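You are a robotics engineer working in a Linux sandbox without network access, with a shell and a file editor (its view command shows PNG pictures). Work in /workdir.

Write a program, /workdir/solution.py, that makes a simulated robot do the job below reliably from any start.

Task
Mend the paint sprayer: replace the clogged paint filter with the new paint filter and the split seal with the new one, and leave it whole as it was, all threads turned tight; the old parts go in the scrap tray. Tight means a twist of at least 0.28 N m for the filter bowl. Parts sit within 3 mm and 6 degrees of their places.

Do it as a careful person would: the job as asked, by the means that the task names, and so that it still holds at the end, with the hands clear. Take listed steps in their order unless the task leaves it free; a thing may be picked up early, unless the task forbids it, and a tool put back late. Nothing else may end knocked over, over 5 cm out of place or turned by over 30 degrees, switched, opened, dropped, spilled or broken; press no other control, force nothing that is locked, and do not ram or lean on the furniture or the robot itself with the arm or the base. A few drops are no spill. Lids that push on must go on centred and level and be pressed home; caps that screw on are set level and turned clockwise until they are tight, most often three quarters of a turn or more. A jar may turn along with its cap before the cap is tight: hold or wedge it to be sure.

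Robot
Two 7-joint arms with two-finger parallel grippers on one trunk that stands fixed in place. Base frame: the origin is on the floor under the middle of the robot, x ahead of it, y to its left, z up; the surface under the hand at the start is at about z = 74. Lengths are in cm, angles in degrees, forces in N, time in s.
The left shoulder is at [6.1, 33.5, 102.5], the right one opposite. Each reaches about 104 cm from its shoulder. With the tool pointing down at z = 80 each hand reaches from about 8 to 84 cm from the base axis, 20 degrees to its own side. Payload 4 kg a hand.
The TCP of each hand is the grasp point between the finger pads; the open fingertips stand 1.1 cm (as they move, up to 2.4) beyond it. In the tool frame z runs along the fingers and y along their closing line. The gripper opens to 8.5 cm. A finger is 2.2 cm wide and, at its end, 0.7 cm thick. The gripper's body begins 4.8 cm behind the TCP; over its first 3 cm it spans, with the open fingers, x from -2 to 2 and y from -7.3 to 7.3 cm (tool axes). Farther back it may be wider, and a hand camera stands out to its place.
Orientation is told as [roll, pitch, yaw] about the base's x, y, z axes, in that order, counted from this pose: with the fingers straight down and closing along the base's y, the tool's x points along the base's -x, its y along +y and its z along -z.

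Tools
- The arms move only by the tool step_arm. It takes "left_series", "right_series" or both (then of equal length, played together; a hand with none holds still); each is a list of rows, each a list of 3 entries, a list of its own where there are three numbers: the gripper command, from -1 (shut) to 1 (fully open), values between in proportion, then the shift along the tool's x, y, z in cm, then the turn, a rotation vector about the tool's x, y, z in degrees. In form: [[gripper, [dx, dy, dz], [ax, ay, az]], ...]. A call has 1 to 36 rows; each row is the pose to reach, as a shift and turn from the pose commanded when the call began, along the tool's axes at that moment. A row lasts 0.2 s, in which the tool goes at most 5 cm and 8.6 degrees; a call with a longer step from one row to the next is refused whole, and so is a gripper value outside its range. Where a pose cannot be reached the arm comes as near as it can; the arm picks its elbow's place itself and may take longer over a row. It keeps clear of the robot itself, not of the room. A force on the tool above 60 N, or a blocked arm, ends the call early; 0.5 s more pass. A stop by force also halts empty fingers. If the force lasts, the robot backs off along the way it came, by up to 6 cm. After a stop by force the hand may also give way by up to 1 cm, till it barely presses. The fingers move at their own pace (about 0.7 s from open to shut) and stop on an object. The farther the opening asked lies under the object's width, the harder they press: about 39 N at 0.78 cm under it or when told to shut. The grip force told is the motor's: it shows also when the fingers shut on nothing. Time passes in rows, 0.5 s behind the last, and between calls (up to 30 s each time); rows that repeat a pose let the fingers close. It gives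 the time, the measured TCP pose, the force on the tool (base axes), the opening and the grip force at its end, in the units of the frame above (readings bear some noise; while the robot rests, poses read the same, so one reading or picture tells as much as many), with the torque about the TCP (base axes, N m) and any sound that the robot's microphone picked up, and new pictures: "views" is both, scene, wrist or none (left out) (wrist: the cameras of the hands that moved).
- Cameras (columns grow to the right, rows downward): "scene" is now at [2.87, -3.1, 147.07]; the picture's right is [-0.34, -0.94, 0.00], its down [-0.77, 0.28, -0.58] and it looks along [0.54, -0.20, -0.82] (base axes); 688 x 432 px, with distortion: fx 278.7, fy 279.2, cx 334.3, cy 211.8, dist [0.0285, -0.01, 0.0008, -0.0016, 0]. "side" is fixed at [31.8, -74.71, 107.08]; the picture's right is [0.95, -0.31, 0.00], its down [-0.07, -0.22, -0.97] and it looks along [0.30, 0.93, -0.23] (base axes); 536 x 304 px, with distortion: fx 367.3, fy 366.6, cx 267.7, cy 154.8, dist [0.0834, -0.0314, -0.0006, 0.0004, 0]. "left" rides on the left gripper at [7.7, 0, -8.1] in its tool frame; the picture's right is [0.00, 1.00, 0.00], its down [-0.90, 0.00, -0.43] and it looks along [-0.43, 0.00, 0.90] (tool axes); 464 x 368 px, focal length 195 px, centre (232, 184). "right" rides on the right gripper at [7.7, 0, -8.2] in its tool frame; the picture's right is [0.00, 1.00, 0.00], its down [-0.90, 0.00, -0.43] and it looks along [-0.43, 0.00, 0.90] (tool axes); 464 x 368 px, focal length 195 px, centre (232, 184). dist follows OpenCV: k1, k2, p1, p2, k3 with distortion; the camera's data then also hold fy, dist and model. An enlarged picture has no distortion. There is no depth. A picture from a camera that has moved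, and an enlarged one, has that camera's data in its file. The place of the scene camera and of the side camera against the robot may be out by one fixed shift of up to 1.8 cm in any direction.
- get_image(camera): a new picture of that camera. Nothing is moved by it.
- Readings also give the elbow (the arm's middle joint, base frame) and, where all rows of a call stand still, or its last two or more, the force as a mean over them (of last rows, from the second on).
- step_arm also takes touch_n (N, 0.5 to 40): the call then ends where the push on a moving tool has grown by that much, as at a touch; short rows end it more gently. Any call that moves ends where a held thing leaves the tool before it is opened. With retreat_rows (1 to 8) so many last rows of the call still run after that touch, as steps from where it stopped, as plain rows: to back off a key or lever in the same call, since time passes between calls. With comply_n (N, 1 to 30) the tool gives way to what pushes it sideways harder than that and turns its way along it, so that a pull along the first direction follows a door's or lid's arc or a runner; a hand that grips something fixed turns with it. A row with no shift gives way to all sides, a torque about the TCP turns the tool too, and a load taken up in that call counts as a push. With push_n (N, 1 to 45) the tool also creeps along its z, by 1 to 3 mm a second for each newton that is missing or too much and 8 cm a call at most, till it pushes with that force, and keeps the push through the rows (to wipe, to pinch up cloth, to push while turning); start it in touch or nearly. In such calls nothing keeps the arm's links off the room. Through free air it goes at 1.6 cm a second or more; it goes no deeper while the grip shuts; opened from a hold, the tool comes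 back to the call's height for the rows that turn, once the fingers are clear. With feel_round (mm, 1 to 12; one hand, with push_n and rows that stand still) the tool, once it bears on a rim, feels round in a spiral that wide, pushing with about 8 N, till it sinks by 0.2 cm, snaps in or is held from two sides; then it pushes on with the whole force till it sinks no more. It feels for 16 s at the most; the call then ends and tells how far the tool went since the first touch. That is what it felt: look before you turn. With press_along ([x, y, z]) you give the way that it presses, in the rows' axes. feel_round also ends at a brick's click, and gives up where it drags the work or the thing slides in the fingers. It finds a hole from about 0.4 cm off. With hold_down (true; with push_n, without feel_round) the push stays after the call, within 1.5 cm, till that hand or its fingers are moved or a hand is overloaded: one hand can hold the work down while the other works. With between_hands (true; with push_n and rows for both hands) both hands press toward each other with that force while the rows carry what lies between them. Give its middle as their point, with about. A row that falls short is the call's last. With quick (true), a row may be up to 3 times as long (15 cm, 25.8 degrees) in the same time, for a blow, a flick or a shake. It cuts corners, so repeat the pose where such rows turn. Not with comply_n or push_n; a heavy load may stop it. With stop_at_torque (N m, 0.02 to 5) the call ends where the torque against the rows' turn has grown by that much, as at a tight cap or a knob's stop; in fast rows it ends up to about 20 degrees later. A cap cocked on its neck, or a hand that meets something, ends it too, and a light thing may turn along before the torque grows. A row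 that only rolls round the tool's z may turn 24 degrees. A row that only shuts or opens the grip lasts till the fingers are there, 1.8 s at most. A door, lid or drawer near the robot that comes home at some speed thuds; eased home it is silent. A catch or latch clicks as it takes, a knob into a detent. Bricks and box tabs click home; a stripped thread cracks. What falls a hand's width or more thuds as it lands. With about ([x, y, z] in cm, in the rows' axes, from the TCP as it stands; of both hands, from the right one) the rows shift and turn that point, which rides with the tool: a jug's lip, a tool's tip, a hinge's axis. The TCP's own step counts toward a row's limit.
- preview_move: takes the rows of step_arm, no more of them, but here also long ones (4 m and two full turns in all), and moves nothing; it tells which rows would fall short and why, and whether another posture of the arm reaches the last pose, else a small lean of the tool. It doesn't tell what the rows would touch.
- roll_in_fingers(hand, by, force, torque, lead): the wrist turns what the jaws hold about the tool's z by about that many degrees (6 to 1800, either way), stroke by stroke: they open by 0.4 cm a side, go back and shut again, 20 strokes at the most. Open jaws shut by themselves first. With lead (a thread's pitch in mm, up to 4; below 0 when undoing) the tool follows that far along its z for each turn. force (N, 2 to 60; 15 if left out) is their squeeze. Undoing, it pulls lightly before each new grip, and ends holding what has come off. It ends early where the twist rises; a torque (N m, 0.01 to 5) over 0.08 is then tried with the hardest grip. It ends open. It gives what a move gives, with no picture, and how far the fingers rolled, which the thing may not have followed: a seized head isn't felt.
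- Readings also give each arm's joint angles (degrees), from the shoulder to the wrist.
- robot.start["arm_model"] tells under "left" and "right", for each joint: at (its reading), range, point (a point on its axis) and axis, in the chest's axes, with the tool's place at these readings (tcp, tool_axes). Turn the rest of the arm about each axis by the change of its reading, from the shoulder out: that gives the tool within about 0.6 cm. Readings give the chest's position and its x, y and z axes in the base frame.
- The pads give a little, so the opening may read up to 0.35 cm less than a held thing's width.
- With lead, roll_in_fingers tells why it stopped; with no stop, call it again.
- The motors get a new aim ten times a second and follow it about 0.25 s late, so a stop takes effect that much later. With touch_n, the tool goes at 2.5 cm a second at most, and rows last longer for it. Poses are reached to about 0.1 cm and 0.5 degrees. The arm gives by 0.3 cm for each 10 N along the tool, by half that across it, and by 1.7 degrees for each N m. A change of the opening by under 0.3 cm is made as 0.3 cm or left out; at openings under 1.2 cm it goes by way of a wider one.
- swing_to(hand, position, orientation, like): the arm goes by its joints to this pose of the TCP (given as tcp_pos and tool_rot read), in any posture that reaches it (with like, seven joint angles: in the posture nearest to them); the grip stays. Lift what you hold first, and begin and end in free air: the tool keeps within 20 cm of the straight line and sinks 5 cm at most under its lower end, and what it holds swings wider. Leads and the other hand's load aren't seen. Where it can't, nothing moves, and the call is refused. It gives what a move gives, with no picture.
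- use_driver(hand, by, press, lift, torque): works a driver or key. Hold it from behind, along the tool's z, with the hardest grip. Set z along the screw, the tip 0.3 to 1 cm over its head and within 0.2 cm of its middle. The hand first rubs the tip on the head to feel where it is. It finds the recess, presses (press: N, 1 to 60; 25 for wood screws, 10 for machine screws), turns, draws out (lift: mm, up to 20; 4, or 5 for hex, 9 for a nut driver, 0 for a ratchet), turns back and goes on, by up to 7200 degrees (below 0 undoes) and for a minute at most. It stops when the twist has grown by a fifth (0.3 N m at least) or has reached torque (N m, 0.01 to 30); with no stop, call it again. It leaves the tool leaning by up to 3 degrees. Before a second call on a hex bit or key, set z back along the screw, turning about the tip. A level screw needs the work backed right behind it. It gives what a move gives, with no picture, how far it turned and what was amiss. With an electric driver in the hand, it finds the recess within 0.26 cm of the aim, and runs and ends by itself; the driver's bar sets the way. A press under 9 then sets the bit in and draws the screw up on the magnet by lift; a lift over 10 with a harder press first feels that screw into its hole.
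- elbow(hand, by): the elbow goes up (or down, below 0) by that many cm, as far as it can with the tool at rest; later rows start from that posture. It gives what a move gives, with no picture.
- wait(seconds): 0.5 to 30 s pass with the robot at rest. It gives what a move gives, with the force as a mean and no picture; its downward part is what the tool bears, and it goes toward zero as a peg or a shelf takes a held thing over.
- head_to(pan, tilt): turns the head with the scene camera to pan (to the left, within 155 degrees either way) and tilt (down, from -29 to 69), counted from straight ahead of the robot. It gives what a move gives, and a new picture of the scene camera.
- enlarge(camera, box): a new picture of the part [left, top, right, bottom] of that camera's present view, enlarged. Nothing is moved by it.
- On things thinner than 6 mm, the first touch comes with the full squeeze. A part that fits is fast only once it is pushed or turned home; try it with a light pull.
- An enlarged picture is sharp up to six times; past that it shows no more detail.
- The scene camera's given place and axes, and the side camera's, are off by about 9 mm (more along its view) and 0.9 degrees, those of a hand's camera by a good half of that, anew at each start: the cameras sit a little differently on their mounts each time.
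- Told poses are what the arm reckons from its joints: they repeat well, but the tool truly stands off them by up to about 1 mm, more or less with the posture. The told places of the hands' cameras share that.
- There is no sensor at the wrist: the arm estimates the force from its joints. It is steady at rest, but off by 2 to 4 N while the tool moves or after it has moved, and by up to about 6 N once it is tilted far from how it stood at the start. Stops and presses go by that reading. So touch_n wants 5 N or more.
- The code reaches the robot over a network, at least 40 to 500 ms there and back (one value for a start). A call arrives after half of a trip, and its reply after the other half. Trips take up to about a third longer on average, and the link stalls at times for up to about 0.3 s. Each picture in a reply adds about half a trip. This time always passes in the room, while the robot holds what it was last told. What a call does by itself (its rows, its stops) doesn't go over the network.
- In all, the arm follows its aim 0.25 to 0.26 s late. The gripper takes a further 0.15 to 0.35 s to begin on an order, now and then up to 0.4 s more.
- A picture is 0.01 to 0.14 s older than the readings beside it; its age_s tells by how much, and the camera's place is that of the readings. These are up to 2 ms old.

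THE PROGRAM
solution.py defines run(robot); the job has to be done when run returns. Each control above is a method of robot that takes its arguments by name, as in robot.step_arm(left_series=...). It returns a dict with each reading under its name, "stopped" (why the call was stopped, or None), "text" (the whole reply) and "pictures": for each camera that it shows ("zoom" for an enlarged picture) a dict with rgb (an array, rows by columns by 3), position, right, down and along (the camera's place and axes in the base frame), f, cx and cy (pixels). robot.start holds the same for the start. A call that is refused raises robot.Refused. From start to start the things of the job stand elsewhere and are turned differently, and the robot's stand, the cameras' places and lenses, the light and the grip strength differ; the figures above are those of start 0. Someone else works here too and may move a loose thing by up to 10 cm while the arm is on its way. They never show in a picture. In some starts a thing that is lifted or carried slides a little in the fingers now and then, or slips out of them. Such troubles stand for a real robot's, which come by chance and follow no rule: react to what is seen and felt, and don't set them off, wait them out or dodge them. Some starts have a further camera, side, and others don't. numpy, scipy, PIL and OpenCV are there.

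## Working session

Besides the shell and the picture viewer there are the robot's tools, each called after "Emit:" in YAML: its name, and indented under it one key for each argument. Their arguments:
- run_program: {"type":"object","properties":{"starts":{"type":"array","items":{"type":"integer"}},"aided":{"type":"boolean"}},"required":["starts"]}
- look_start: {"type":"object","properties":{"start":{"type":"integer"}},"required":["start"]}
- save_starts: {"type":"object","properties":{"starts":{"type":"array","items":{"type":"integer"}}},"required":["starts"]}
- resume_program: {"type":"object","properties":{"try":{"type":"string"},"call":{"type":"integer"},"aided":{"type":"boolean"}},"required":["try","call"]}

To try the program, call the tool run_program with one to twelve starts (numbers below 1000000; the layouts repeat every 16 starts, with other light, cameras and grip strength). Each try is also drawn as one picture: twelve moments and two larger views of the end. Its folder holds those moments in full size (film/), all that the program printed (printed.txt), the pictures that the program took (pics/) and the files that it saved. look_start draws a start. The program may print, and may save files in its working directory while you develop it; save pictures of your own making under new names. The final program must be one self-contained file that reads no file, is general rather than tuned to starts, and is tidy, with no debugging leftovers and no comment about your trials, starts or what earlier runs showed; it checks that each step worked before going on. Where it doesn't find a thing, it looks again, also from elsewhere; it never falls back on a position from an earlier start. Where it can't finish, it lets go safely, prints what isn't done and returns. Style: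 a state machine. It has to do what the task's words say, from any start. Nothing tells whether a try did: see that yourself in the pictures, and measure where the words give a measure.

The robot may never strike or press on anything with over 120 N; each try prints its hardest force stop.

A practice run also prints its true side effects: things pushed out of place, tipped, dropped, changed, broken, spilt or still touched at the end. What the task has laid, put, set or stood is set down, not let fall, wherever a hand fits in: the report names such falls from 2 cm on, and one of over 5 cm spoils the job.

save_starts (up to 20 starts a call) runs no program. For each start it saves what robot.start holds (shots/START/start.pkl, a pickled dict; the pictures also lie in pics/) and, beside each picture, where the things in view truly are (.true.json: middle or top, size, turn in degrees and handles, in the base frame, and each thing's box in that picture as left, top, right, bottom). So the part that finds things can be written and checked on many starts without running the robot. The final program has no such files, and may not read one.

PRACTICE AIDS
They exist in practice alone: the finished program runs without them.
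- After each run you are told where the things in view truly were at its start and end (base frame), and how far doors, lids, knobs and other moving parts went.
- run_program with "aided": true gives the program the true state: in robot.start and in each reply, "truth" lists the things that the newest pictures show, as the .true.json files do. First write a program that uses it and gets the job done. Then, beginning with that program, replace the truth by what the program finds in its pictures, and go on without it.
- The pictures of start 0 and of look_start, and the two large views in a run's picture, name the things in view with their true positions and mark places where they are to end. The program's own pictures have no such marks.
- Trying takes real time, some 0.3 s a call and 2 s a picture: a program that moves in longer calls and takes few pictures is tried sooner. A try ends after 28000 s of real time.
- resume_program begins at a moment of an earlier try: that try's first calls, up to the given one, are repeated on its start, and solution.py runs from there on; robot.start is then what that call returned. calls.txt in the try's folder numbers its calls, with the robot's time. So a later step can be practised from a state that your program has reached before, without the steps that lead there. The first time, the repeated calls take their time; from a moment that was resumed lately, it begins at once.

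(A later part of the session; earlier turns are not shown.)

```bash
cd /workdir && cat src/00_header.py src/10_geometry.py src/30_arm.py
```

```text
"""Mends the paint sprayer: a new filter and a new seal go under the filter bowl.

The job is a state machine (class Job). Things are found by their colour and measured by
fitting their outlines to the pictures of the hand cameras, whose mounts are calibrated first.
Grips and routes are chosen against a model of the bench. Lengths are in cm, angles in degrees.
"""
import collections
import copy
import functools
import itertools

import cv2
import numpy as np
from scipy.optimize import least_squares
from scipy.spatial.transform import Rotation

UP = np.array([0.0, 0.0, 1.0])
FINGERS_DOWN = np.diag([-1.0, 1.0, -1.0])
BENCH_Z = 74.0
TALLEST = 17.5                  # over the bench, nothing of the job stands higher in its place
UNKNOWN_HEIGHT = 28.0           # beside the job's things, others may stand this high
FARTHEST = 100.0                # from the robot's axis, nothing of the job stands farther
REST_PLACE, REST_HEADING = np.array([43.0, 46.0, 111.0]), 85.0       # of the left hand; the right one mirrors it
REST_JOINTS = [-19.0, 10.0, 0.0, 83.0, 0.0, 87.0, 114.0]
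MOUNT_SPREAD = np.array([0.5, 0.5, 0.8, 0.6, 0.6, 0.6])

# The sprayer, from the foot of its neck: x toward the motor's end, y toward the gearbox.
SPRAYER_BOXES = {
    "plate": ((-4.0, -3.7, 0.0), (4.0, 18.7, 0.8)),
    "motor plate": ((4.0, 7.4, 0.0), (19.2, 18.7, 0.8)),
    "manifold": ((-2.6, -2.6, 0.8), (2.6, 2.6, 4.6)),
    "outlet": ((-6.0, -0.9, 1.7), (-2.6, 0.9, 3.5)),
    "pipe": ((-1.3, 2.6, 0.8), (1.3, 10.5, 4.0)),
    "pump": ((-2.4, 10.5, 0.8), (2.4, 15.5, 7.0)),
    "gearbox": ((-3.0, 8.5, 6.7), (6.2, 18.0, 12.3)),
    "pedestal": ((3.0, 8.6, 0.8), (6.3, 17.5, 7.0)),
    "motor foot": ((6.2, 9.7, 0.8), (16.6, 16.4, 4.5)),
}
MOTOR = ((11.9, 13.05, 7.7), (1, 0, 0), 4.75, 11.4)                   # middle, axis, radius, length
GEARBOX_ROUNDING, GEARBOX_TOP = 1.3, 12.3
NECK_STEPS = ((2.1, 4.6, 6.2), (1.8, 6.2, 6.8), (1.45, 6.8, 7.7))     # radius, foot, top
NECK_TOP_RIMS = ((1.44, 7.66), (1.31, 7.68), (1.23, 7.54))            # radius, height
NECK_SIDE_RIMS = ((2.03, 6.17), (1.79, 6.76), (1.45, 6.8))
NECK_SEAT = 6.8                 # the seal and the filter stand at this height
NECK_TOP = 7.7
BOWL_HOME = 5.2                 # the height of the tight bowl's lower edge
THREAD_LENGTH = 0.8
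THREAD_PITCH_MM = 2
THREAD_DEGREES = 1440
TIGHT_TORQUE, LEAST_TORQUE = 0.5, 0.38          # N m; the second is for a weak grip

# The block on whose peg the new seal waits, from the peg's foot: x toward its empty socket.
BLOCK_BOX = ((-3.0, -3.0, 0.0), (10.0, 3.0, 1.2))
PEG_RADIUS, PEG_SHOULDER = 1.75, 2.4
SOCKET_AT, SOCKET_RADIUS, SOCKET_TOP = 6.75, 1.7, 2.5

TRAY_HALF, TRAY_WALL, TRAY_HEIGHT, TRAY_FLOOR = 6.5, 0.5, 3.0, 0.4
TRAY_BOX = ((-TRAY_HALF, -TRAY_HALF, 0.0), (TRAY_HALF, TRAY_HALF, TRAY_HEIGHT))

FILTER_RADIUS, FILTER_LENGTH, FILTER_CAP, FILTER_BEVEL = 1.18, 7.2, 1.1, 0.1
MESH_RADIUS, FILTER_BORE = 1.1, 0.67
SEAL_RADIUS, SEAL_THICKNESS, SEAL_OUTLINE = 2.06, 0.48, 0.4
BOWL_LENGTH, CAP_RADIUS, CAP_LENGTH, TUBE_RADIUS, COLLAR_RADIUS = 10.8, 2.49, 1.8, 2.25, 2.7
BOWL_LYING = 2.6                # the height of its middle when it lies
BOWL_STEPS = ((2.5, 0.15, 1.8), (2.25, 1.8, 8.7), (2.7, 8.7, 10.8))   # radius, from and to depth under the top
CAP_RIMS = ((2.2, 0.0), (2.5, 0.3), (2.5, 1.8))                       # radius, depth under the top
COLLAR_RIMS = ((2.25, 8.6), (2.7, 8.77), (2.7, 10.8))
MOUTH_RIMS = ((2.7, 0.0), (2.15, 0.0))                                # of the bowl when it is upside down

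WRIST_JOINT = ((0, 0, -31.0), (0, 0, 1), 7.5, 6.0)                    # middle, axis, radius, length
FULL_OPENING = 8.5
PAD_HALF_WIDTH = 1.1
FINGER_ROOM, TIGHT_ROOM = 1.6, 0.8              # the fingers open this much wider than a part
SQUEEZE = 0.9                   # and are told to shut this much narrower
HOVER = 4.5                     # from this far above its place a part is looked at
BOWL_RISE = 9.5                 # lifted by this much, the bowl is clear of the filter
SEAL_RELEASE = 1.05             # over the bench, a seal's middle is brought this low before the fingers feel on
FIT_NUDGES = ((0, 0), (0, 0), (1, 0), (-1, 0), (0, 1), (0, -1))

# The ways to grip each part: (cost, slant, distance from the fingertips, and perhaps depth under its top).
SEAL_GRIPS = [(0, 0, 0.6), (0.6, 12, 0.55), (1, -12, 0.55), (2, 22, 0.5), (2.5, -22, 0.5), (30, 0, 0.1)]
GRIPS = {
    "bowl": [(0, 0, 1.4)],
    "old seal": SEAL_GRIPS,
    "new seal": SEAL_GRIPS,
    "new filter": [(0, 0, 1.2), (0.3, 12, 1.2), (0.8, -15, 1.2), (2, -30, 1.2), (4, -45, 1.0), (5, -45, 0.35),
                   (8, 45, 0.35)],
    "old filter": [(0, 45, 0.35), (0.5, -45, 0.35), (0, 0, 1.2), (0.5, 20, 1.2), (0.5, -20, 1.2), (1, 0, 0.9),
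                   (0, 90, 0.8), (0, -90, 0.8), (1, 70, 0.5), (1, -70, 0.5), (3, 90, 0.25), (3, -90, 0.25)],
}
TIPPING_GRIPS = [(0, 45, 1.2, 5.2), (0.5, -45, 1.2, 5.2)]     # for standing up a bowl that lies
LENGTHWISE = 360                # in place of a slant: the fingers close along the part's axis
SPARE_GRIPS = {                 # for bringing a part out of an awkward place; by an end, the bowl may swing
    "bowl": [(extra + swing * abs(np.sin(np.radians(slant))) + (slant < 0) / 2, slant, bite, depth)
             for extra, bite in ((0, 1.2), (3, 0.5))
             for depth, swing, least, most in ((1.3, 5, 0, 120), (5.2, 0, 45, 135), (9.7, 25, 60, 180))
             for slant in range(-most, most + 1, 15) if abs(slant) >= least],
    "filter": [(extra, slant, bite, depth) for extra, bite in ((0, 0.8), (3, 0.25))
               for slant in range(-90, 91, 15) for depth in (1.3, FILTER_LENGTH / 2)]
              + [(extra + 5 * abs(aside), LENGTHWISE, bite, aside)
                 for extra, bite in ((4, 0.8), (7, 0.25)) for aside in (-0.3, 0, 0.3)],
    "seal": [(abs(slant) / 10, slant, 0.1) for slant in (0, 12, -12)] + SEAL_GRIPS,
}
AWKWARD_COST = 100.0            # a part whose usual grips cost more than this is brought out first
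OLD_PARTS = ("old filter", "old seal")
STEP_TRIES = 5                  # a state is entered this often at most, but for these:
MORE_TRIES = {"decide": 150, "recover": 20, "look_over": 20, "find_part": 70, "bring_out": 12}

HUES = {                        # from, to (degrees), least saturation, least brightness
    "red": (335, 370, 0.33, 35),
    "green": (105, 180, 0.13, 25),
    "blue": (203, 245, 0.40, 30),
}
LEAST_STEP = {"orange": 0.015, "red": 0.015, "green": 0.008, "blue": 0.015, "pale": 0.05, "dark": 0.05, "colour": 0.04}
LEAST_CONTRAST = {"orange": 0.035, "pale": 0.15, "dark": 0.15}
PART_LAYERS = {"new seal": "orange", "old seal": "dark", "new filter": "blue", "old filter": "pale", "bowl": "colour"}


class Setback(Exception):
    """A step did not work out; it may be tried again."""


class Awkward(Setback):
    """No hand can take a part to its goal from where it is."""


# ---------------------------------------------------------------- geometry

def unit(v):
    v = np.asarray(v, float)
    return v / np.maximum(np.linalg.norm(v, axis=-1, keepdims=True), 1e-12)


def turn(vector_deg):
    return Rotation.from_rotvec(np.asarray(vector_deg, float), degrees=True).as_matrix()


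def turn_of(matrix):
    return Rotation.from_matrix(matrix).as_rotvec(degrees=True)


def angle_between(a, b):
    return float(np.degrees(np.arccos(np.clip(np.dot(unit(a), unit(b)), -1, 1))))


def least_turn(a, b):
    """The smallest rotation that takes direction a to direction b."""
    return turn(unit(np.cross(a, b)) * angle_between(a, b))


def frame_about(axis):
    """A rotation whose z is the given axis."""
    axis = unit(axis)
    if axis[2] < -0.99:
        return least_turn(-UP, axis) @ FINGERS_DOWN
    return least_turn(UP, axis)


def flat_distance(a, b):
    return float(np.hypot(a[0] - b[0], a[1] - b[1]))


def at_height(point, z):
    return np.array([point[0], point[1], z], float)


class Pose:
    """A place and an orientation."""

    def __init__(self, p, R):
        self.p, self.R = np.array(p, float), np.array(R, float)

    def to_world(self, points):
        return np.asarray(points, float) @ self.R.T + self.p

    def to_local(self, points):
        return (np.asarray(points, float) - self.p) @ self.R

    def shifted(self, by):
        return Pose(self.p + by, self.R)

    def toward(self, other, share):
        return Pose(self.p + share * (other.p - self.p),
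                    self.R @ turn(share * turn_of(self.R.T @ other.R)))

    def carrying(self, other):
        """The pose that other, given in this frame, has outside it."""
        return Pose(self.to_world(other.p), self.R @ other.R)

    def inverse(self):
        return Pose(-self.p @ self.R, self.R.T)


def level_pose(place, heading):
    return Pose(place, turn(UP * heading))


def heading_of(direction):
    return float(np.degrees(np.arctan2(direction[1], direction[0])))


def wrapped(angle):
    return (angle + 180.0) % 360.0 - 180.0


class Box:
    def __init__(self, name, pose, low, high):
        low, high = np.array(low, float), np.array(high, float)
        self.name, self.half = name, (high - low) / 2
        self.pose = Pose(pose.to_world((low + high) / 2), pose.R)

    def distance(self, points):
        over = np.abs(self.pose.to_local(points)) - self.half
        return np.linalg.norm(np.maximum(over, 0), axis=-1) + np.minimum(over.max(-1), 0)

    def top(self):
        return self.pose.p[2] + np.abs(self.pose.R[2]) @ self.half

    def surface(self, spacing):
        ticks = [np.linspace(-h, h, int(np.ceil(2 * h / spacing)) + 1) for h in self.half]
        grid = np.array(list(itertools.product(*ticks)))
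        return self.pose.to_world(grid[np.isclose(np.abs(grid), self.half).any(1)])


class Cylinder:
    def __init__(self, name, centre, axis, radius, length):
        self.name, self.centre, self.axis = name, np.array(centre, float), unit(axis)
        self.radius, self.length = radius, length

    def distance(self, points):
        offset = points - self.centre
        along = offset @ self.axis
        wide = np.sqrt(np.maximum(np.sum(offset * offset, -1) - along ** 2, 0)) - self.radius
        long = np.abs(along) - self.length / 2
        return np.hypot(np.maximum(wide, 0), np.maximum(long, 0)) + np.minimum(np.maximum(wide, long), 0)

    def top(self):
        rise = min(abs(self.axis[2]), 1.0)
        return self.centre[2] + rise * self.length / 2 + np.sqrt(1 - rise ** 2) * self.radius

    def end(self, sign):
        return self.centre + sign * self.axis * self.length / 2

    def placed(self, centre, axis=UP):
        return Cylinder(self.name, centre, axis, self.radius, self.length)

    def carried(self, pose):
        """The cylinder, given in the pose's frame, as it stands outside it."""
        return self.placed(pose.to_world(self.centre), pose.R @ self.axis)

    def surface(self, spacing):
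        levels = np.linspace(-0.5, 0.5, int(np.ceil(self.length / spacing)) + 1) * self.length
        count = max(8, int(2 * np.pi * self.radius / spacing))
        return np.concatenate([rim(self.centre + h * self.axis, self.axis, self.radius, count)[0] for h in levels])


def rim(centre, axis, radius, count=72):
    """Points of a circle, and their outward directions."""
    angles = np.linspace(0, 2 * np.pi, count, endpoint=False)
    out = np.column_stack([np.cos(angles), np.sin(angles), np.zeros(count)]) @ frame_about(axis).T
    return centre + radius * out, out


def in_sight(eye, points, solids, spare=0.35):
    """Which points the eye sees past the solids; the last bit of each ray is spared."""
    rays = points - eye
    lengths = np.linalg.norm(rays, axis=-1, keepdims=True)
    gone = np.full_like(lengths, 2.6)
    clear = np.ones(lengths.shape, bool)
    for _ in range(70 if solids else 0):
        live = (clear & (gone < lengths - spare))[..., 0]
        if not live.any():
            break
        here = eye + rays[live] / lengths[live] * gone[live]
        room = np.min([solid.distance(here) for solid in solids], axis=0)[:, None]
        clear[live] = room > 0
        gone[live] += np.maximum(room, 0.2)
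    return clear[..., 0]


# ---------------------------------------------------------------- the arms

def fingertip(opening):
    """How far the fingertips stand beyond the TCP."""
    swing = -0.094 + opening / 11.43
    return 5.715 * np.sqrt(1 - swing ** 2) - 3.24


def width_of(load):
    """How wide a part, given in the tool's frame, is where the fingers hold it."""
    if load.name != "bowl":
        return load.length if abs(load.axis[1]) > 0.9 else 2 * load.radius
    depth = load.end(1) @ load.axis
    return 2 * (CAP_RADIUS if depth < 3.2 else TUBE_RADIUS if depth < 7.6 else COLLAR_RADIUS)


def may_swing(load):
    """Whether a load is heavy and held off its balance."""
    return load.name == "bowl" and abs(load.centre[0]) > 2.0


def swings(load, angles):
    """The load as it would sit after swinging by each of the angles about the fingers' closing line."""
    pads = UP * (fingertip(width_of(load)) - 1.0)
    pivot = load.centre + load.axis * np.dot(pads - load.centre, load.axis)
    turns = [turn([0, angle, 0]) for angle in angles]
    return [load.placed(pivot + R @ (load.centre - pivot), R @ load.axis) for R in turns]


def hand_boxes(pose, opening):
    """The hand and the wrist as boxes."""
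    half, tip = opening / 2, fingertip(opening)
    spans = [((-2.0, -4.0, -8.0), (2.0, 4.0, -4.8)),
             ((-3.7, -3.7, -16.0), (3.7, 3.7, -7.8)),
             ((-4.4, -4.4, -35.0), (4.4, 4.4, -16.0)),
             ((-5.5, -2.0, -11.8), (-3.0, 2.0, -7.4)),
             ((3.5, -4.7, -16.5), (8.2, 4.7, -13.2)),
             ((3.5, -1.0, -12.5), (7.0, 1.0, -9.0)),
             ((6.2, -2.2, -10.8), (9.8, 2.2, -7.4))]
    fingers = [(PAD_HALF_WIDTH, half, half + 0.7, tip - 3.75, tip),
               (0.8, half + 0.7, half + 1.3, tip - 3.75, tip - 1.0),
               (1.6, half + 0.3, half + 2.3, tip - 5.0, tip - 3.4),
               (2.0, half * 0.5, half + 3.1, -4.8, tip - 4.6),
               (1.6, 3.0, 6.0 + 0.15 * opening, -9.5 + 0.3 * (FULL_OPENING - opening), -4.2)]
    for x, inner, outer, back, front in fingers:
        spans += [((-x, inner, back), (x, outer, front)), ((-x, -outer, back), (x, -inner, front))]
    return [Box("hand", pose, low, high) for low, high in spans]


@functools.lru_cache(maxsize=None)
def hand_points(tenths):
    """Points over the hand and round the wrist's joint, in the tool's frame, at an opening given in mm."""
    boxes = hand_boxes(Pose(np.zeros(3), np.eye(3)), tenths / 10)
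    return np.concatenate([box.surface(1.1 if box.half.max() < 2.1 else 2.2 if box.half.max() < 5 else 4.4)
                           for box in boxes] + [Cylinder("wrist", *WRIST_JOINT).surface(3.0)])


def split_attitude(R):
    """A tool orientation as its lean from straight down (a level rotation vector) and its heading."""
    lean = least_turn(-UP, R[:, 2])
    return turn_of(lean), heading_of(-(lean.T @ R)[:, 0])


def attitude(lean, heading):
    return turn(lean) @ turn(UP * heading) @ FINGERS_DOWN


def straight(start, goal, step=3.5, degrees=7.5):
    """The poses of a straight move."""
    count = max(np.linalg.norm(goal.p - start.p) / step, np.linalg.norm(turn_of(start.R.T @ goal.R)) / degrees)
    count = max(int(np.ceil(count)), 1)
    return [start.toward(goal, i / count) for i in range(1, count + 1)]


class Arm:
    """One arm with its hand and camera."""

    def __init__(self, robot, side):
        self.robot, self.side = robot, side
        self.outward = 1.0 if side == "left" else -1.0
        start = robot.start
        model = start["arm_model"][side]
        chest = Pose(start["chest position"], np.array(start["chest axes"]).T)
        joints = chest.to_world(model["point"])
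        self.shoulder = joints[1]
        self.upper, self.fore = np.linalg.norm(joints[3] - joints[1]), np.linalg.norm(joints[5] - joints[3])
        self.wrist_length = np.linalg.norm(chest.to_world(model["tcp"]) - joints[5])
        self.grip = 1.0
        still = {side + "_series": [[self.grip, [0, 0, 0], [0, 0, 0]]]}
        self.lens = dict(self.read(robot.step_arm(**still, views="wrist"))["pictures"][side])
        self.camera = self.pose.inverse().carrying(View(self.lens).told)
        self.mount = np.zeros(6)
        self.load = None
        self.rest = Pose(REST_PLACE * [1, self.outward, 1], attitude(np.zeros(3), REST_HEADING * self.outward))

    def read(self, reply):
        self.pose = Pose(reply[self.side + "_tcp_pos"],
                         Rotation.from_euler("xyz", reply[self.side + "_tool_rot"], degrees=True).as_matrix()
                         @ FINGERS_DOWN)
        self.opening = reply[self.side + "_opening"]
        self.force = np.array(reply[self.side + "_contact_force"])
        self.torque = np.array(reply[self.side + "_wrist_torque"])
        self.joints = reply[self.side + "_joint angles"]
        self.roll = self.outward * self.joints[6]
        return reply

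    # -- what the arm can reach

    def posture(self, pose):
        """Spare length of the arm, bend of the wrist, roll of the hand and twist of the forearm at a pose."""
        tool_z = pose.R[:, 2]
        span = pose.p - self.wrist_length * tool_z - self.shoulder
        length, longest = np.linalg.norm(span), self.upper + self.fore
        along = span / length
        usable = min(length, longest - 0.01)
        foot = (self.upper ** 2 - self.fore ** 2 + usable ** 2) / (2 * usable)
        side = unit(np.cross(UP, along))
        bulge = unit(np.cross(along, side) + 0.18 * self.outward * side)
        forearm = unit(usable * along - foot * along - np.sqrt(max(self.upper ** 2 - foot ** 2, 0)) * bulge)
        hinge = np.cross(forearm, tool_z)
        return (longest - length, angle_between(forearm, tool_z), wrapped(270 - heading_of(hinge @ pose.R)),
                angle_between(hinge, np.cross(bulge, along)))

    def strain(self, pose):
        """Nought for an easy pose, infinite for one that is out of reach."""
        spare, bend, roll, twist = self.posture(pose)
        if spare < 1.2 or not 22 < bend < 111 or abs(roll) > 156 or twist > 115:
            return np.inf
        return (0.2 * max(4.0 - spare, 0) ** 2 + 0.015 * max(9.0 - spare, 0) ** 2
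                + 0.005 * max(bend - 98, 38 - bend, 0) ** 2 + 0.001 * max(abs(roll) - 120, 0) ** 2
                + 0.003 * max(twist - 80, 0) ** 2)

    def drawn_in(self, pose, spare=2.0):
        """The pose, moved level toward the shoulder as far as the arm's length and the wrist's bend need."""
        span = pose.p - self.wrist_length * pose.R[:, 2] - self.shoulder
        widest = np.sqrt(max((self.upper + self.fore - spare) ** 2 - span[2] ** 2, 1.0))
        level = at_height(span, 0)
        for back in max(np.linalg.norm(level) - widest, 0) + np.arange(0, 10, 0.5):
            near = pose.shifted(-unit(level) * back)
            if self.posture(near)[1] < 112:
                break
        return near

    def eye(self, pose):
        return pose.carrying(self.camera).to_world(self.mount[:3])

    # -- moving

    def follow(self, poses, hold=1, **options):
        """Plays the poses; gives the reason for an early stop, or None."""
        poses = list(poses)
        while poses:
            start, rows = self.pose, []
            for pose in poses[:36 - hold]:
                turned = turn_of(start.R.T @ pose.R)
                if rows and np.linalg.norm(turned) > 160:
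                    break
                rows.append([self.grip, start.to_local(pose.p).tolist(), turned.tolist()])
            poses = poses[len(rows):]
            reply = self.read(self.robot.step_arm(**{self.side + "_series": rows + rows[-1:] * hold},
                                                  views="none", **options))
            if reply["stopped"]:
                return reply["stopped"]
            if "out of reach" in reply["text"] and np.linalg.norm(start.to_world(rows[-1][1]) - self.pose.p) > 0.6:
                return "the way is out of reach"
        return None

    def go(self, poses, **options):
        stop = self.follow(poses, **options)
        if stop:
            raise Setback(f"the {self.side} hand was stopped: {stop}")

    def shift(self, by, step=2.5, **options):
        self.go(straight(self.pose, self.pose.shifted(by), step), **options)

    def settle(self, goal, within=0.02):
        """Trims the pose in free air till it reads as the goal."""
        for _ in range(4):
            if (np.linalg.norm(goal.p - self.pose.p) < within
                    and np.linalg.norm(turn_of(self.pose.R.T @ goal.R)) < 10 * within):
                return
            self.go(straight(self.pose, goal, 1.5))

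    def feel(self, by, newtons=6.0, step=0.15):
        """Moves gently till a touch; tells whether there was one."""
        return self.follow(straight(self.pose, self.pose.shifted(by), step), touch_n=newtons) is not None

    def feel_round(self, millimetres):
        """Presses lightly down and feels in a spiral for the way in."""
        self.follow([self.pose], hold=2, push_n=8, feel_round=millimetres, press_along=(-UP @ self.pose.R).tolist())

    def roll_part(self, degrees, **options):
        """Turns the threaded part between the fingers; gives how far they rolled, and why they stopped."""
        reply = self.read(self.robot.roll_in_fingers(hand=self.side, by=degrees, force=30,
                                                     lead=THREAD_PITCH_MM * int(np.sign(degrees)), **options))
        self.grip = min(self.opening / FULL_OPENING * 2 - 1, 1.0)
        return abs(reply["fingers rolled"]), reply["stopped"] or ""

    def set_opening(self, width):
        self.grip = float(np.clip(width / FULL_OPENING * 2 - 1, -1, 1))
        self.follow([self.pose], hold=2)

    def holding(self):
        """Whether there is a load between the fingers."""
        return self.load is not None and -0.6 < self.opening - width_of(self.load) < 0.4

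    def check_hold(self):
        if self.load is not None and not self.holding():
            raise Setback(f"the {self.load.name} is not in the fingers")

    def unwind(self):
        """At rest, takes up the usual posture if the joints stand far from it."""
        if np.abs(np.subtract(self.joints, REST_JOINTS)).max() > 70:
            log('UNWIND',self.side,self.joints)
            self.swing_to_rest()

    def swing_to_rest(self):
        angles = Rotation.from_matrix(self.rest.R @ FINGERS_DOWN).as_euler("xyz", degrees=True)
        self.read(self.robot.swing_to(hand=self.side, position=self.rest.p.tolist(), orientation=angles.tolist(),
                                      like=REST_JOINTS))

    # -- looking

    def look(self, points=None, past_load=True):
        """A picture from the hand's camera, enlarged on the points if there are any."""
        if points is None:
            picture = self.robot.get_image(camera=self.side)["pictures"][self.side]
        else:
            whole = View(self.lens)
            whole.told = self.pose.carrying(self.camera)
            whole.remount(self.mount)
            picture = enlarged(self.robot, self.side, whole, points)
        view = View(picture, self.mount)
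        view.tool = view.told.carrying(self.camera.inverse())
        view.blockers = hand_boxes(view.tool, self.opening)
        if past_load and self.load is not None:
            view.blockers.append(self.load.carried(view.tool))
        return view


def enlarged(robot, camera, whole, points):
    height, width = whole.rgb.shape[:2]
    pixels, size = whole.project(points), np.array([width, height])
    half = np.clip((pixels.max(0) - pixels.min(0)) / 2, size / 12, size / 2)
    middle = np.clip((pixels.max(0) + pixels.min(0)) / 2, half, size - half)
    box = [int(v) for v in np.concatenate([middle - half, middle + half])]
    return robot.enlarge(camera=camera, box=box)["pictures"]["zoom"]


def ball(centre, radius):
    return centre + radius * np.vstack([np.eye(3), -np.eye(3)])
```

```bash
cd /workdir && cat src/40_bench.py
```

```text
# ---------------------------------------------------------------- the bench

def filter_at(name, centre, axis=UP):
    return Cylinder(name, centre, axis, FILTER_RADIUS, FILTER_LENGTH)


def seal_at(name, centre, axis=UP):
    return Cylinder(name, centre, axis, SEAL_RADIUS, SEAL_THICKNESS)


def bowl_at(centre, axis=UP):
    return Cylinder("bowl", centre, axis, CAP_RADIUS, BOWL_LENGTH)


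def post(name, foot, radius, low, high):
    return Cylinder(name, foot + UP * (low + high) / 2, UP, radius, high - low)


class Bench:
    """What is known of the things on the bench."""

    def __init__(self):
        self.sprayer = self.block = self.tray = self.front = None
        self.parts = {}
        self.missing = {}           # for each part whose place is in doubt, where to look first
        self.snags = []             # poses that a hand has set out for and not reached
        self.clear_ground()

    def neck(self, height):
        return self.sprayer.p + UP * height

    def gearbox_top(self):
        return at_height(self.sprayer.to_world(np.mean(SPRAYER_BOXES["gearbox"], axis=0)), BENCH_Z + GEARBOX_TOP)

    def home(self, name, foot=None):
        """A part as it sits in the whole sprayer, whose neck has its foot there."""
        foot = self.sprayer.p if foot is None else foot
        if name == "bowl":
            return bowl_at(foot + UP * (BOWL_HOME + BOWL_LENGTH / 2))
        if "filter" in name:
            return filter_at(name, foot + UP * (NECK_SEAT + FILTER_LENGTH / 2))
        return seal_at(name, foot + UP * (NECK_SEAT + SEAL_THICKNESS / 2))

    def on_neck(self, part):
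        return flat_distance(part.centre, self.sprayer.p) < 1.5 and part.axis[2] > 0.8

    def at_home(self, part):
        home = self.home(part.name).centre
        return (flat_distance(part.centre, home) < 0.5 and abs(part.centre[2] - home[2]) < 0.45
                and angle_between(part.axis, UP) < 7)

    def askew(self, part):
        """Whether a part leans on something, so that it neither stands nor lies."""
        return 0.01 < abs(part.axis[2]) < 0.999 and not self.on_neck(part)

    def in_tray(self, point):
        return self.tray is not None and np.abs(self.tray.to_local(point)[:2]).max() < TRAY_HALF - TRAY_WALL

    def movable(self):
        """The names of the tall parts that can be taken out of a hand's way."""
        return [name for name, part in self.parts.items()
                if "seal" not in name and (name == "old filter" or not self.on_neck(part))]

    def without(self, name):
        """The bench as it would be with a part taken away."""
        bench = copy.copy(self)
        bench.parts = {other: part for other, part in self.parts.items() if other != name}
        return bench

    def level_under(self, point):
        """The height of the level that lies under a point."""
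        tops = [box.top() for box in self.solids() if isinstance(box, Box) and box.top() < point[2] + 0.3
                and box.distance(at_height(point, box.top() - 0.05)) < 0]
        return max(tops + [BENCH_Z + TRAY_FLOOR * self.in_tray(point)])

    def record(self, part, eye=None):
        """Notes a part's place, set square on what bears it if it stands or lies very nearly so.

        A part that was seen from an eye well above it is kept on its line of sight."""
        upright = part.axis[2] > 0.5
        axis = UP if upright else unit(at_height(part.axis, 0))
        over = part.centre[2] - self.level_under(part.centre) - (part.length / 2 if upright else part.radius)
        if angle_between(axis, part.axis) < 7 and -2.0 < over < 0.7 and not self.on_neck(part):
            sight = UP if eye is None or angle_between(eye - part.centre, UP) > 55 else eye - part.centre
            part = part.placed(part.centre - over * sight / sight[2], axis)
        self.parts[part.name] = part
        self.missing.pop(part.name, None)

    def doubt(self, name, *places):
        """Has a part looked for again, first where it was last known and at these places."""
        last = [self.parts.pop(name).centre] if name in self.parts else []
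        self.missing[name] = last + list(places) + self.missing.get(name, [])

    def solids(self, without=()):
        solids = [Box("bench", level_pose(UP * BENCH_Z, 0), (-200, -200, -20), (200, 200, 0))]
        if self.sprayer is not None:
            solids += [Box(name, self.sprayer, low, high) for name, (low, high) in SPRAYER_BOXES.items()]
            solids += [post("neck", self.sprayer.p, *step) for step in NECK_STEPS]
            solids.append(Cylinder("motor", *MOTOR).carried(self.sprayer))
        if self.block is not None:
            solids += [Box("block", self.block, *BLOCK_BOX),
                       post("peg", self.block.p, PEG_RADIUS, 0, PEG_SHOULDER + SEAL_THICKNESS),
                       post("socket", self.block.to_world([SOCKET_AT, 0, 0]), SOCKET_RADIUS, 0, SOCKET_TOP)]
        if self.tray is not None:
            solids += [Box("tray", Pose(self.tray.p, self.tray.R @ turn(UP * side)),
                           (TRAY_HALF - TRAY_WALL, -TRAY_HALF, 0), (TRAY_HALF, TRAY_HALF, TRAY_HEIGHT))
                       for side in (0, 90, 180, 270)]
        return [solid for solid in solids + list(self.parts.values()) if solid.name not in without]

    def cruising_height(self):
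        """A height that clears everything on the bench."""
        unseen = TALLEST if self.sprayer is None or self.missing else 0.0
        if "bowl" in self.missing:
            unseen = GEARBOX_TOP + BOWL_LENGTH
        return max(max(solid.top() for solid in self.solids()) + 2.5, BENCH_Z + unseen + 1.5)

    def claim(self, points):
        """Widens the ground that the job's things are known to cover."""
        self.ground = np.concatenate([self.ground, np.atleast_2d(points)[:, :2]])

    def outside(self, points, before=0.0):
        """How far points lie beyond that ground, with a strip before it added."""
        corners = np.concatenate([self.ground, self.ground - [before, 0.0]]).astype(np.float32)
        corners = cv2.convexHull(corners, clockwise=False)[:, 0].astype(float)
        sides = unit(np.roll(corners, -1, 0) - corners)
        normals = np.column_stack([sides[:, 1], -sides[:, 0]])
        return (points[..., :2] @ normals.T - np.sum(corners * normals, 1)).max(-1)

    def trespass(self, points):
        """How deep points reach into the space where other things may stand."""
        return np.minimum(self.outside(points, 14.0), BENCH_Z + UNKNOWN_HEIGHT - points[:, 2]).max()

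    def clear_ground(self):
        self.ground = np.zeros((0, 2))


# ---------------------------------------------------------------- planning

def body_of(opening, load=None):
    """Points over the hand and what it holds, wherever that may swing, in the tool's frame."""
    loads = [] if load is None else swings(load, range(-90, 91, 30)) if may_swing(load) else [load]
    return np.concatenate([hand_points(int(round(opening * 10)))] + [load.surface(1.0) for load in loads])


def raised(pose, body, height):
    return pose.shifted(UP * max(height - pose.to_world(body)[:, 2].min(), 0))


def subdivided(corners):
    return [pose for start, goal in zip(corners, corners[1:]) for pose in straight(start, goal)]


def load_for(part, slant, bite, depth=1.3):
    """The part in the tool's frame when it is gripped at a depth under its top, bite from the fingertips.

    With a slant above nought the hand leans so that its camera is on the upper side.
    Gripped lengthwise, the part lies by depth to the camera's side."""
    if slant == LENGTHWISE:
        return part.placed([depth, 0, fingertip(part.length) - bite], [0, 1, 0])
    axis = np.array([np.sin(np.radians(slant)), 0, -np.cos(np.radians(slant))])
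    centre = UP * (fingertip(2 * part.radius) - bite) - axis * (part.length / 2 - depth) * (depth < part.length)
    return Cylinder(part.name, centre, axis, part.radius, part.length)


def way_out(pose):
    """The direction, as near to upward as can be, in which open fingers slide off a part."""
    return unit(UP - pose.R[:, 1] * pose.R[2, 1])


def aligned(pose, load, target):
    """The nearest pose that has the load where the target is."""
    R = least_turn(pose.R @ load.axis, target.axis) @ pose.R
    return Pose(target.centre - R @ load.centre, R)


def holding_poses(load, target, step):
    """Each (cost, pose) round the target's axis that has the load there, with the fingers pointing downward.

    Round a part that lies, the fingers had best be level with each other."""
    across = np.eye(3)[1 if abs(load.axis[1]) < 0.9 else 0]
    across = unit(across - load.axis * (load.axis @ across))
    in_tool = np.column_stack([np.cross(across, load.axis), across, load.axis])
    frame = turn(UP * heading_of(target.axis)) @ turn([0, angle_between(UP, target.axis), 0])
    turns = [frame @ turn(UP * spin) @ in_tool.T for spin in range(0, 360, step)]
    return [(12 * abs(R[2, 1]), Pose(target.centre - R @ load.centre, R)) for R in turns if R[2, 2] < -0.5]


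class Planner:
    """Weighs poses and routes against the bench; for a cramped place, more finely and with less room to spare."""

    def __init__(self, bench, cramped=False):
        self.bench = bench
        self.finger_room, self.spin_step = (TIGHT_ROOM, 5) if cramped else (FINGER_ROOM, 15)

    def risk(self, poses, body, without=()):
        """Nought where the body stays well clear at all the poses, infinite where it touches."""
        points = np.concatenate([pose.to_world(body) for pose in poses])
        risk = 0.1 * max(self.bench.trespass(points) - 3.0, 0) ** 2
        solids = self.bench.solids(without)
        points = points[points[:, 2] < max(solid.top() for solid in solids) + 2]
        for solid in solids if len(points) else ():
            room = solid.distance(points).min()
            if room < 0.05:
                return np.inf
            risk += max(2.0 - room, 0) ** 2 / (room + 0.1)
        return risk

    def climb(self, arm, pose, body, height=None):
        """The poses from this one up till the body is above a height, or else the cruising height."""
        rise = raised(pose, body, height or self.bench.cruising_height()).p[2] - pose.p[2]
        return [pose] + [arm.drawn_in(pose.shifted(UP * h), min(2.0, arm.posture(pose)[0]))
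                         for h in np.linspace(0, rise, int(np.ceil(rise / 2.8)) + 1)[1:]]

    def sweep(self, arm, start, goal, body, height):
        """Poses from start to goal that keep the body above a height; the hand rolls the way that its wrist allows."""
        (lean0, heading0), (lean1, heading1) = split_attitude(start.R), split_attitude(goal.R)
        spare = min(2.0, arm.posture(start)[0], arm.posture(goal)[0])
        short, best = wrapped(heading1 - heading0), None
        for swing in (short, short - 360 * np.sign(short)):
            count = np.ceil(max(np.linalg.norm(goal.p - start.p) / 3.2,
                                np.hypot(swing, np.linalg.norm(lean1 - lean0)) / 6.5, 1))
            poses = [Pose(start.p + s * (goal.p - start.p), attitude(lean0 + s * (lean1 - lean0), heading0 + s * swing))
                     for s in np.linspace(0, 1, int(count) + 1)]
            poses[1:-1] = [arm.drawn_in(raised(pose, body, height), spare) for pose in poses[1:-1]]
            rolls = np.unwrap([arm.roll] + [arm.posture(pose)[2] for pose in poses], period=360)
            if best is None or abs(rolls[-1]) < best[0] - 20:
                best = abs(rolls[-1]), poses
        return best[1]

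    def route(self, arm, goal):
        """Up, across and down; but straight to a near goal, and low with a load, if the way is free."""
        body, cruising = body_of(arm.opening, arm.load), self.bench.cruising_height()
        heights = [BENCH_Z] if np.linalg.norm(goal.p - arm.pose.p) < 8 else []
        if arm.load is not None:
            heights += list(np.arange(BENCH_Z + HOVER - 0.5, cruising - 1.0, 2.0))
        for height in heights + [cruising]:
            up, down = self.climb(arm, arm.pose, body, height), self.climb(arm, goal, body, height)[::-1]
            across = self.sweep(arm, up[-1], down[0], body, height)
            checked = across + [pose.toward(then, 0.5) for pose, then in zip(across, across[1:])]
            if height == cruising or self.risk(checked, body) < self.risk([up[-1], down[0]], body) + 0.2 < np.inf:
                return subdivided(up[:-1] + across + down[1:])

    def effort(self, arm, pose):
        """A small cost for the way to a pose."""
        return 0.01 * np.linalg.norm(pose.p - arm.pose.p) + 0.002 * abs(arm.posture(pose)[2] - arm.roll)

    def best_pose(self, arm, load, targets, rise, limit=np.inf):
        """The (cost, pose, target) that is best for taking or leaving the load at one of the (cost, target)s.

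        The hand comes and goes straight down and up by rise."""
        width, best = width_of(load), (limit, None, None)
        hand = np.concatenate([body_of(width)[::2], body_of(min(width + self.finger_room, FULL_OPENING))])
        laden = body_of(width, load)
        options = [(cost + roll + arm.strain(pose) + arm.strain(pose.shifted(UP * rise)) + self.effort(arm, pose),
                    pose, target)
                   for cost, target in targets for roll, pose in holding_poses(load, target, self.spin_step)]
        for cost, pose, target in sorted(options, key=lambda option: option[0]):
            if cost >= best[0]:
                break
            cost += self.risk([pose, pose.shifted(way_out(pose) * 2.0)], hand, [load.name])
            cost += 25 * sum(flat_distance(pose.p, snag.p) < 7 and angle_between(pose.R[:, 2], snag.R[:, 2]) < 20
                             for snag in self.bench.snags)
            if cost < best[0]:
                climb = self.climb(arm, pose.shifted(UP * rise), laden)
                cost += 0.5 * self.risk(climb, hand[::2], [load.name])
                best = min(best, (cost, pose, target), key=lambda option: option[0])
        return best

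    def best_grip(self, arms, part, grips, targets, rises, limit=np.inf):
        """The (arm, load, pose, part) that is best for taking the part to one of the targets, or None.

        rises are for the taking and the leaving. A filter that lies may be taken by either end."""
        ends = [part] + ([part.placed(part.centre, -part.axis)] if "filter" in part.name and part.axis[2] < 0.5 else [])
        least, best = limit, None
        for (cost, *grip), arm in itertools.product(sorted(grips), arms):
            load = load_for(part, *grip)
            taking, pose, end = self.best_pose(arm, load, [(cost, end) for end in ends], rises[0], least)
            if pose is not None:
                leaving, there, _ = self.best_pose(arm, load, targets, rises[1], least - taking)
                if there is not None:
                    least, best = taking + leaving, (arm, load, pose, end)
        return best

    def handy(self, arms, targets, grips):
        """The targets from which a hand can take the part up again in one of the grips, with that cost added."""
        rated = []
        for cost, target in targets:
            least = np.inf
            for (extra, *grip), arm in itertools.product(sorted(grips), arms):
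                least = self.best_pose(arm, load_for(target, *grip), [(cost + extra, target)], HOVER, least)[0]
            rated += [(least, target)] if least < np.inf else []
        return rated

    def viewpoints(self, arm, point, radius, eyes):
        """Each (cost, pose, eye's number) that puts the camera at one of the eyes with a free view round the point."""
        body, found = body_of(arm.opening, arm.load), []
        lowest = self.bench.cruising_height()
        leans = [np.zeros(3)] + [size * turn(UP * way)[0] for size in (14, 28) for way in range(0, 360, 60)]
        for lean, heading in itertools.product(leans, range(0, 360, 30)):
            R = attitude(lean, heading)
            hang = (body @ R[2]).min()
            for k, eye in enumerate(eyes):
                pose = Pose(eye - R @ arm.camera.to_world(arm.mount[:3]), R)
                x, y, z = (point - eye) @ R
                wide = np.degrees(radius / np.linalg.norm(point - eye))
                if (pose.p[2] + hang > lowest and -15 + wide < np.degrees(np.arctan2(-x, z)) < 30 - wide
                        and abs(np.degrees(np.arctan2(y, z))) < 42 - wide):
                    cost = arm.strain(pose)
                    if cost < np.inf:
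                        found.append((cost + self.risk([pose], body[::3]), pose, k))
        return found

    def eyes_over(self, point, radius, slopes):
        """Places for a camera, above a point and aside from it by these slopes."""
        height = max(self.bench.cruising_height() + 13.5 - point[2], 2.9 * radius)
        return [point + height * (UP + slope * turn(UP * way)[0])
                for slope in slopes for way in (range(0, 360, 60) if slope else (0,))]

    def calibration_poses(self, arm, point, count=6):
        """Views of a point that tell the most about the camera's mount, in the order of the wrist's roll."""
        options = self.viewpoints(arm, point, 3.0, self.eyes_over(point, 3.0, (0, 0.3, 0.6)))
        options = [(cost, pose) for cost, pose, _ in options if cost < 2.0]
        if len(options) < count:
            return []

        def swayed(seen):
            return np.hstack([-np.eye(3), np.radians(np.cross(np.eye(3), seen))])

        lessons = []
        for _, pose in options:
            camera = pose.carrying(arm.camera)
            x, y, z = seen = camera.to_local(point)
            lens = np.array([[1, 0, -x / z], [0, 1, -y / z], [0, 0, 0.25]]) / 0.04
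            slopes = lens @ np.hstack([swayed(seen), camera.R.T])
            lessons.append(slopes.T @ slopes)
        wanted = np.vstack([swayed(arm.camera.to_local([0, 0, depth])) for depth in (0, 8, 20)])
        known, chosen = np.diag(np.concatenate([MOUNT_SPREAD, [3.0, 3.0, 0.1]]) ** -2), []
        for _ in range(count):
            doubt = np.einsum("ij,njk,ik->n", wanted, np.linalg.inv(known + np.array(lessons))[:, :6, :6], wanted)
            best = int(np.argmin(np.log(doubt) + 0.03 * np.array([cost for cost, _ in options])))
            known = known + lessons.pop(best)
            chosen.append(options.pop(best)[1])
        return sorted(chosen, key=lambda pose: abs(arm.posture(pose)[2] - 180 * np.sign(arm.roll)))
```

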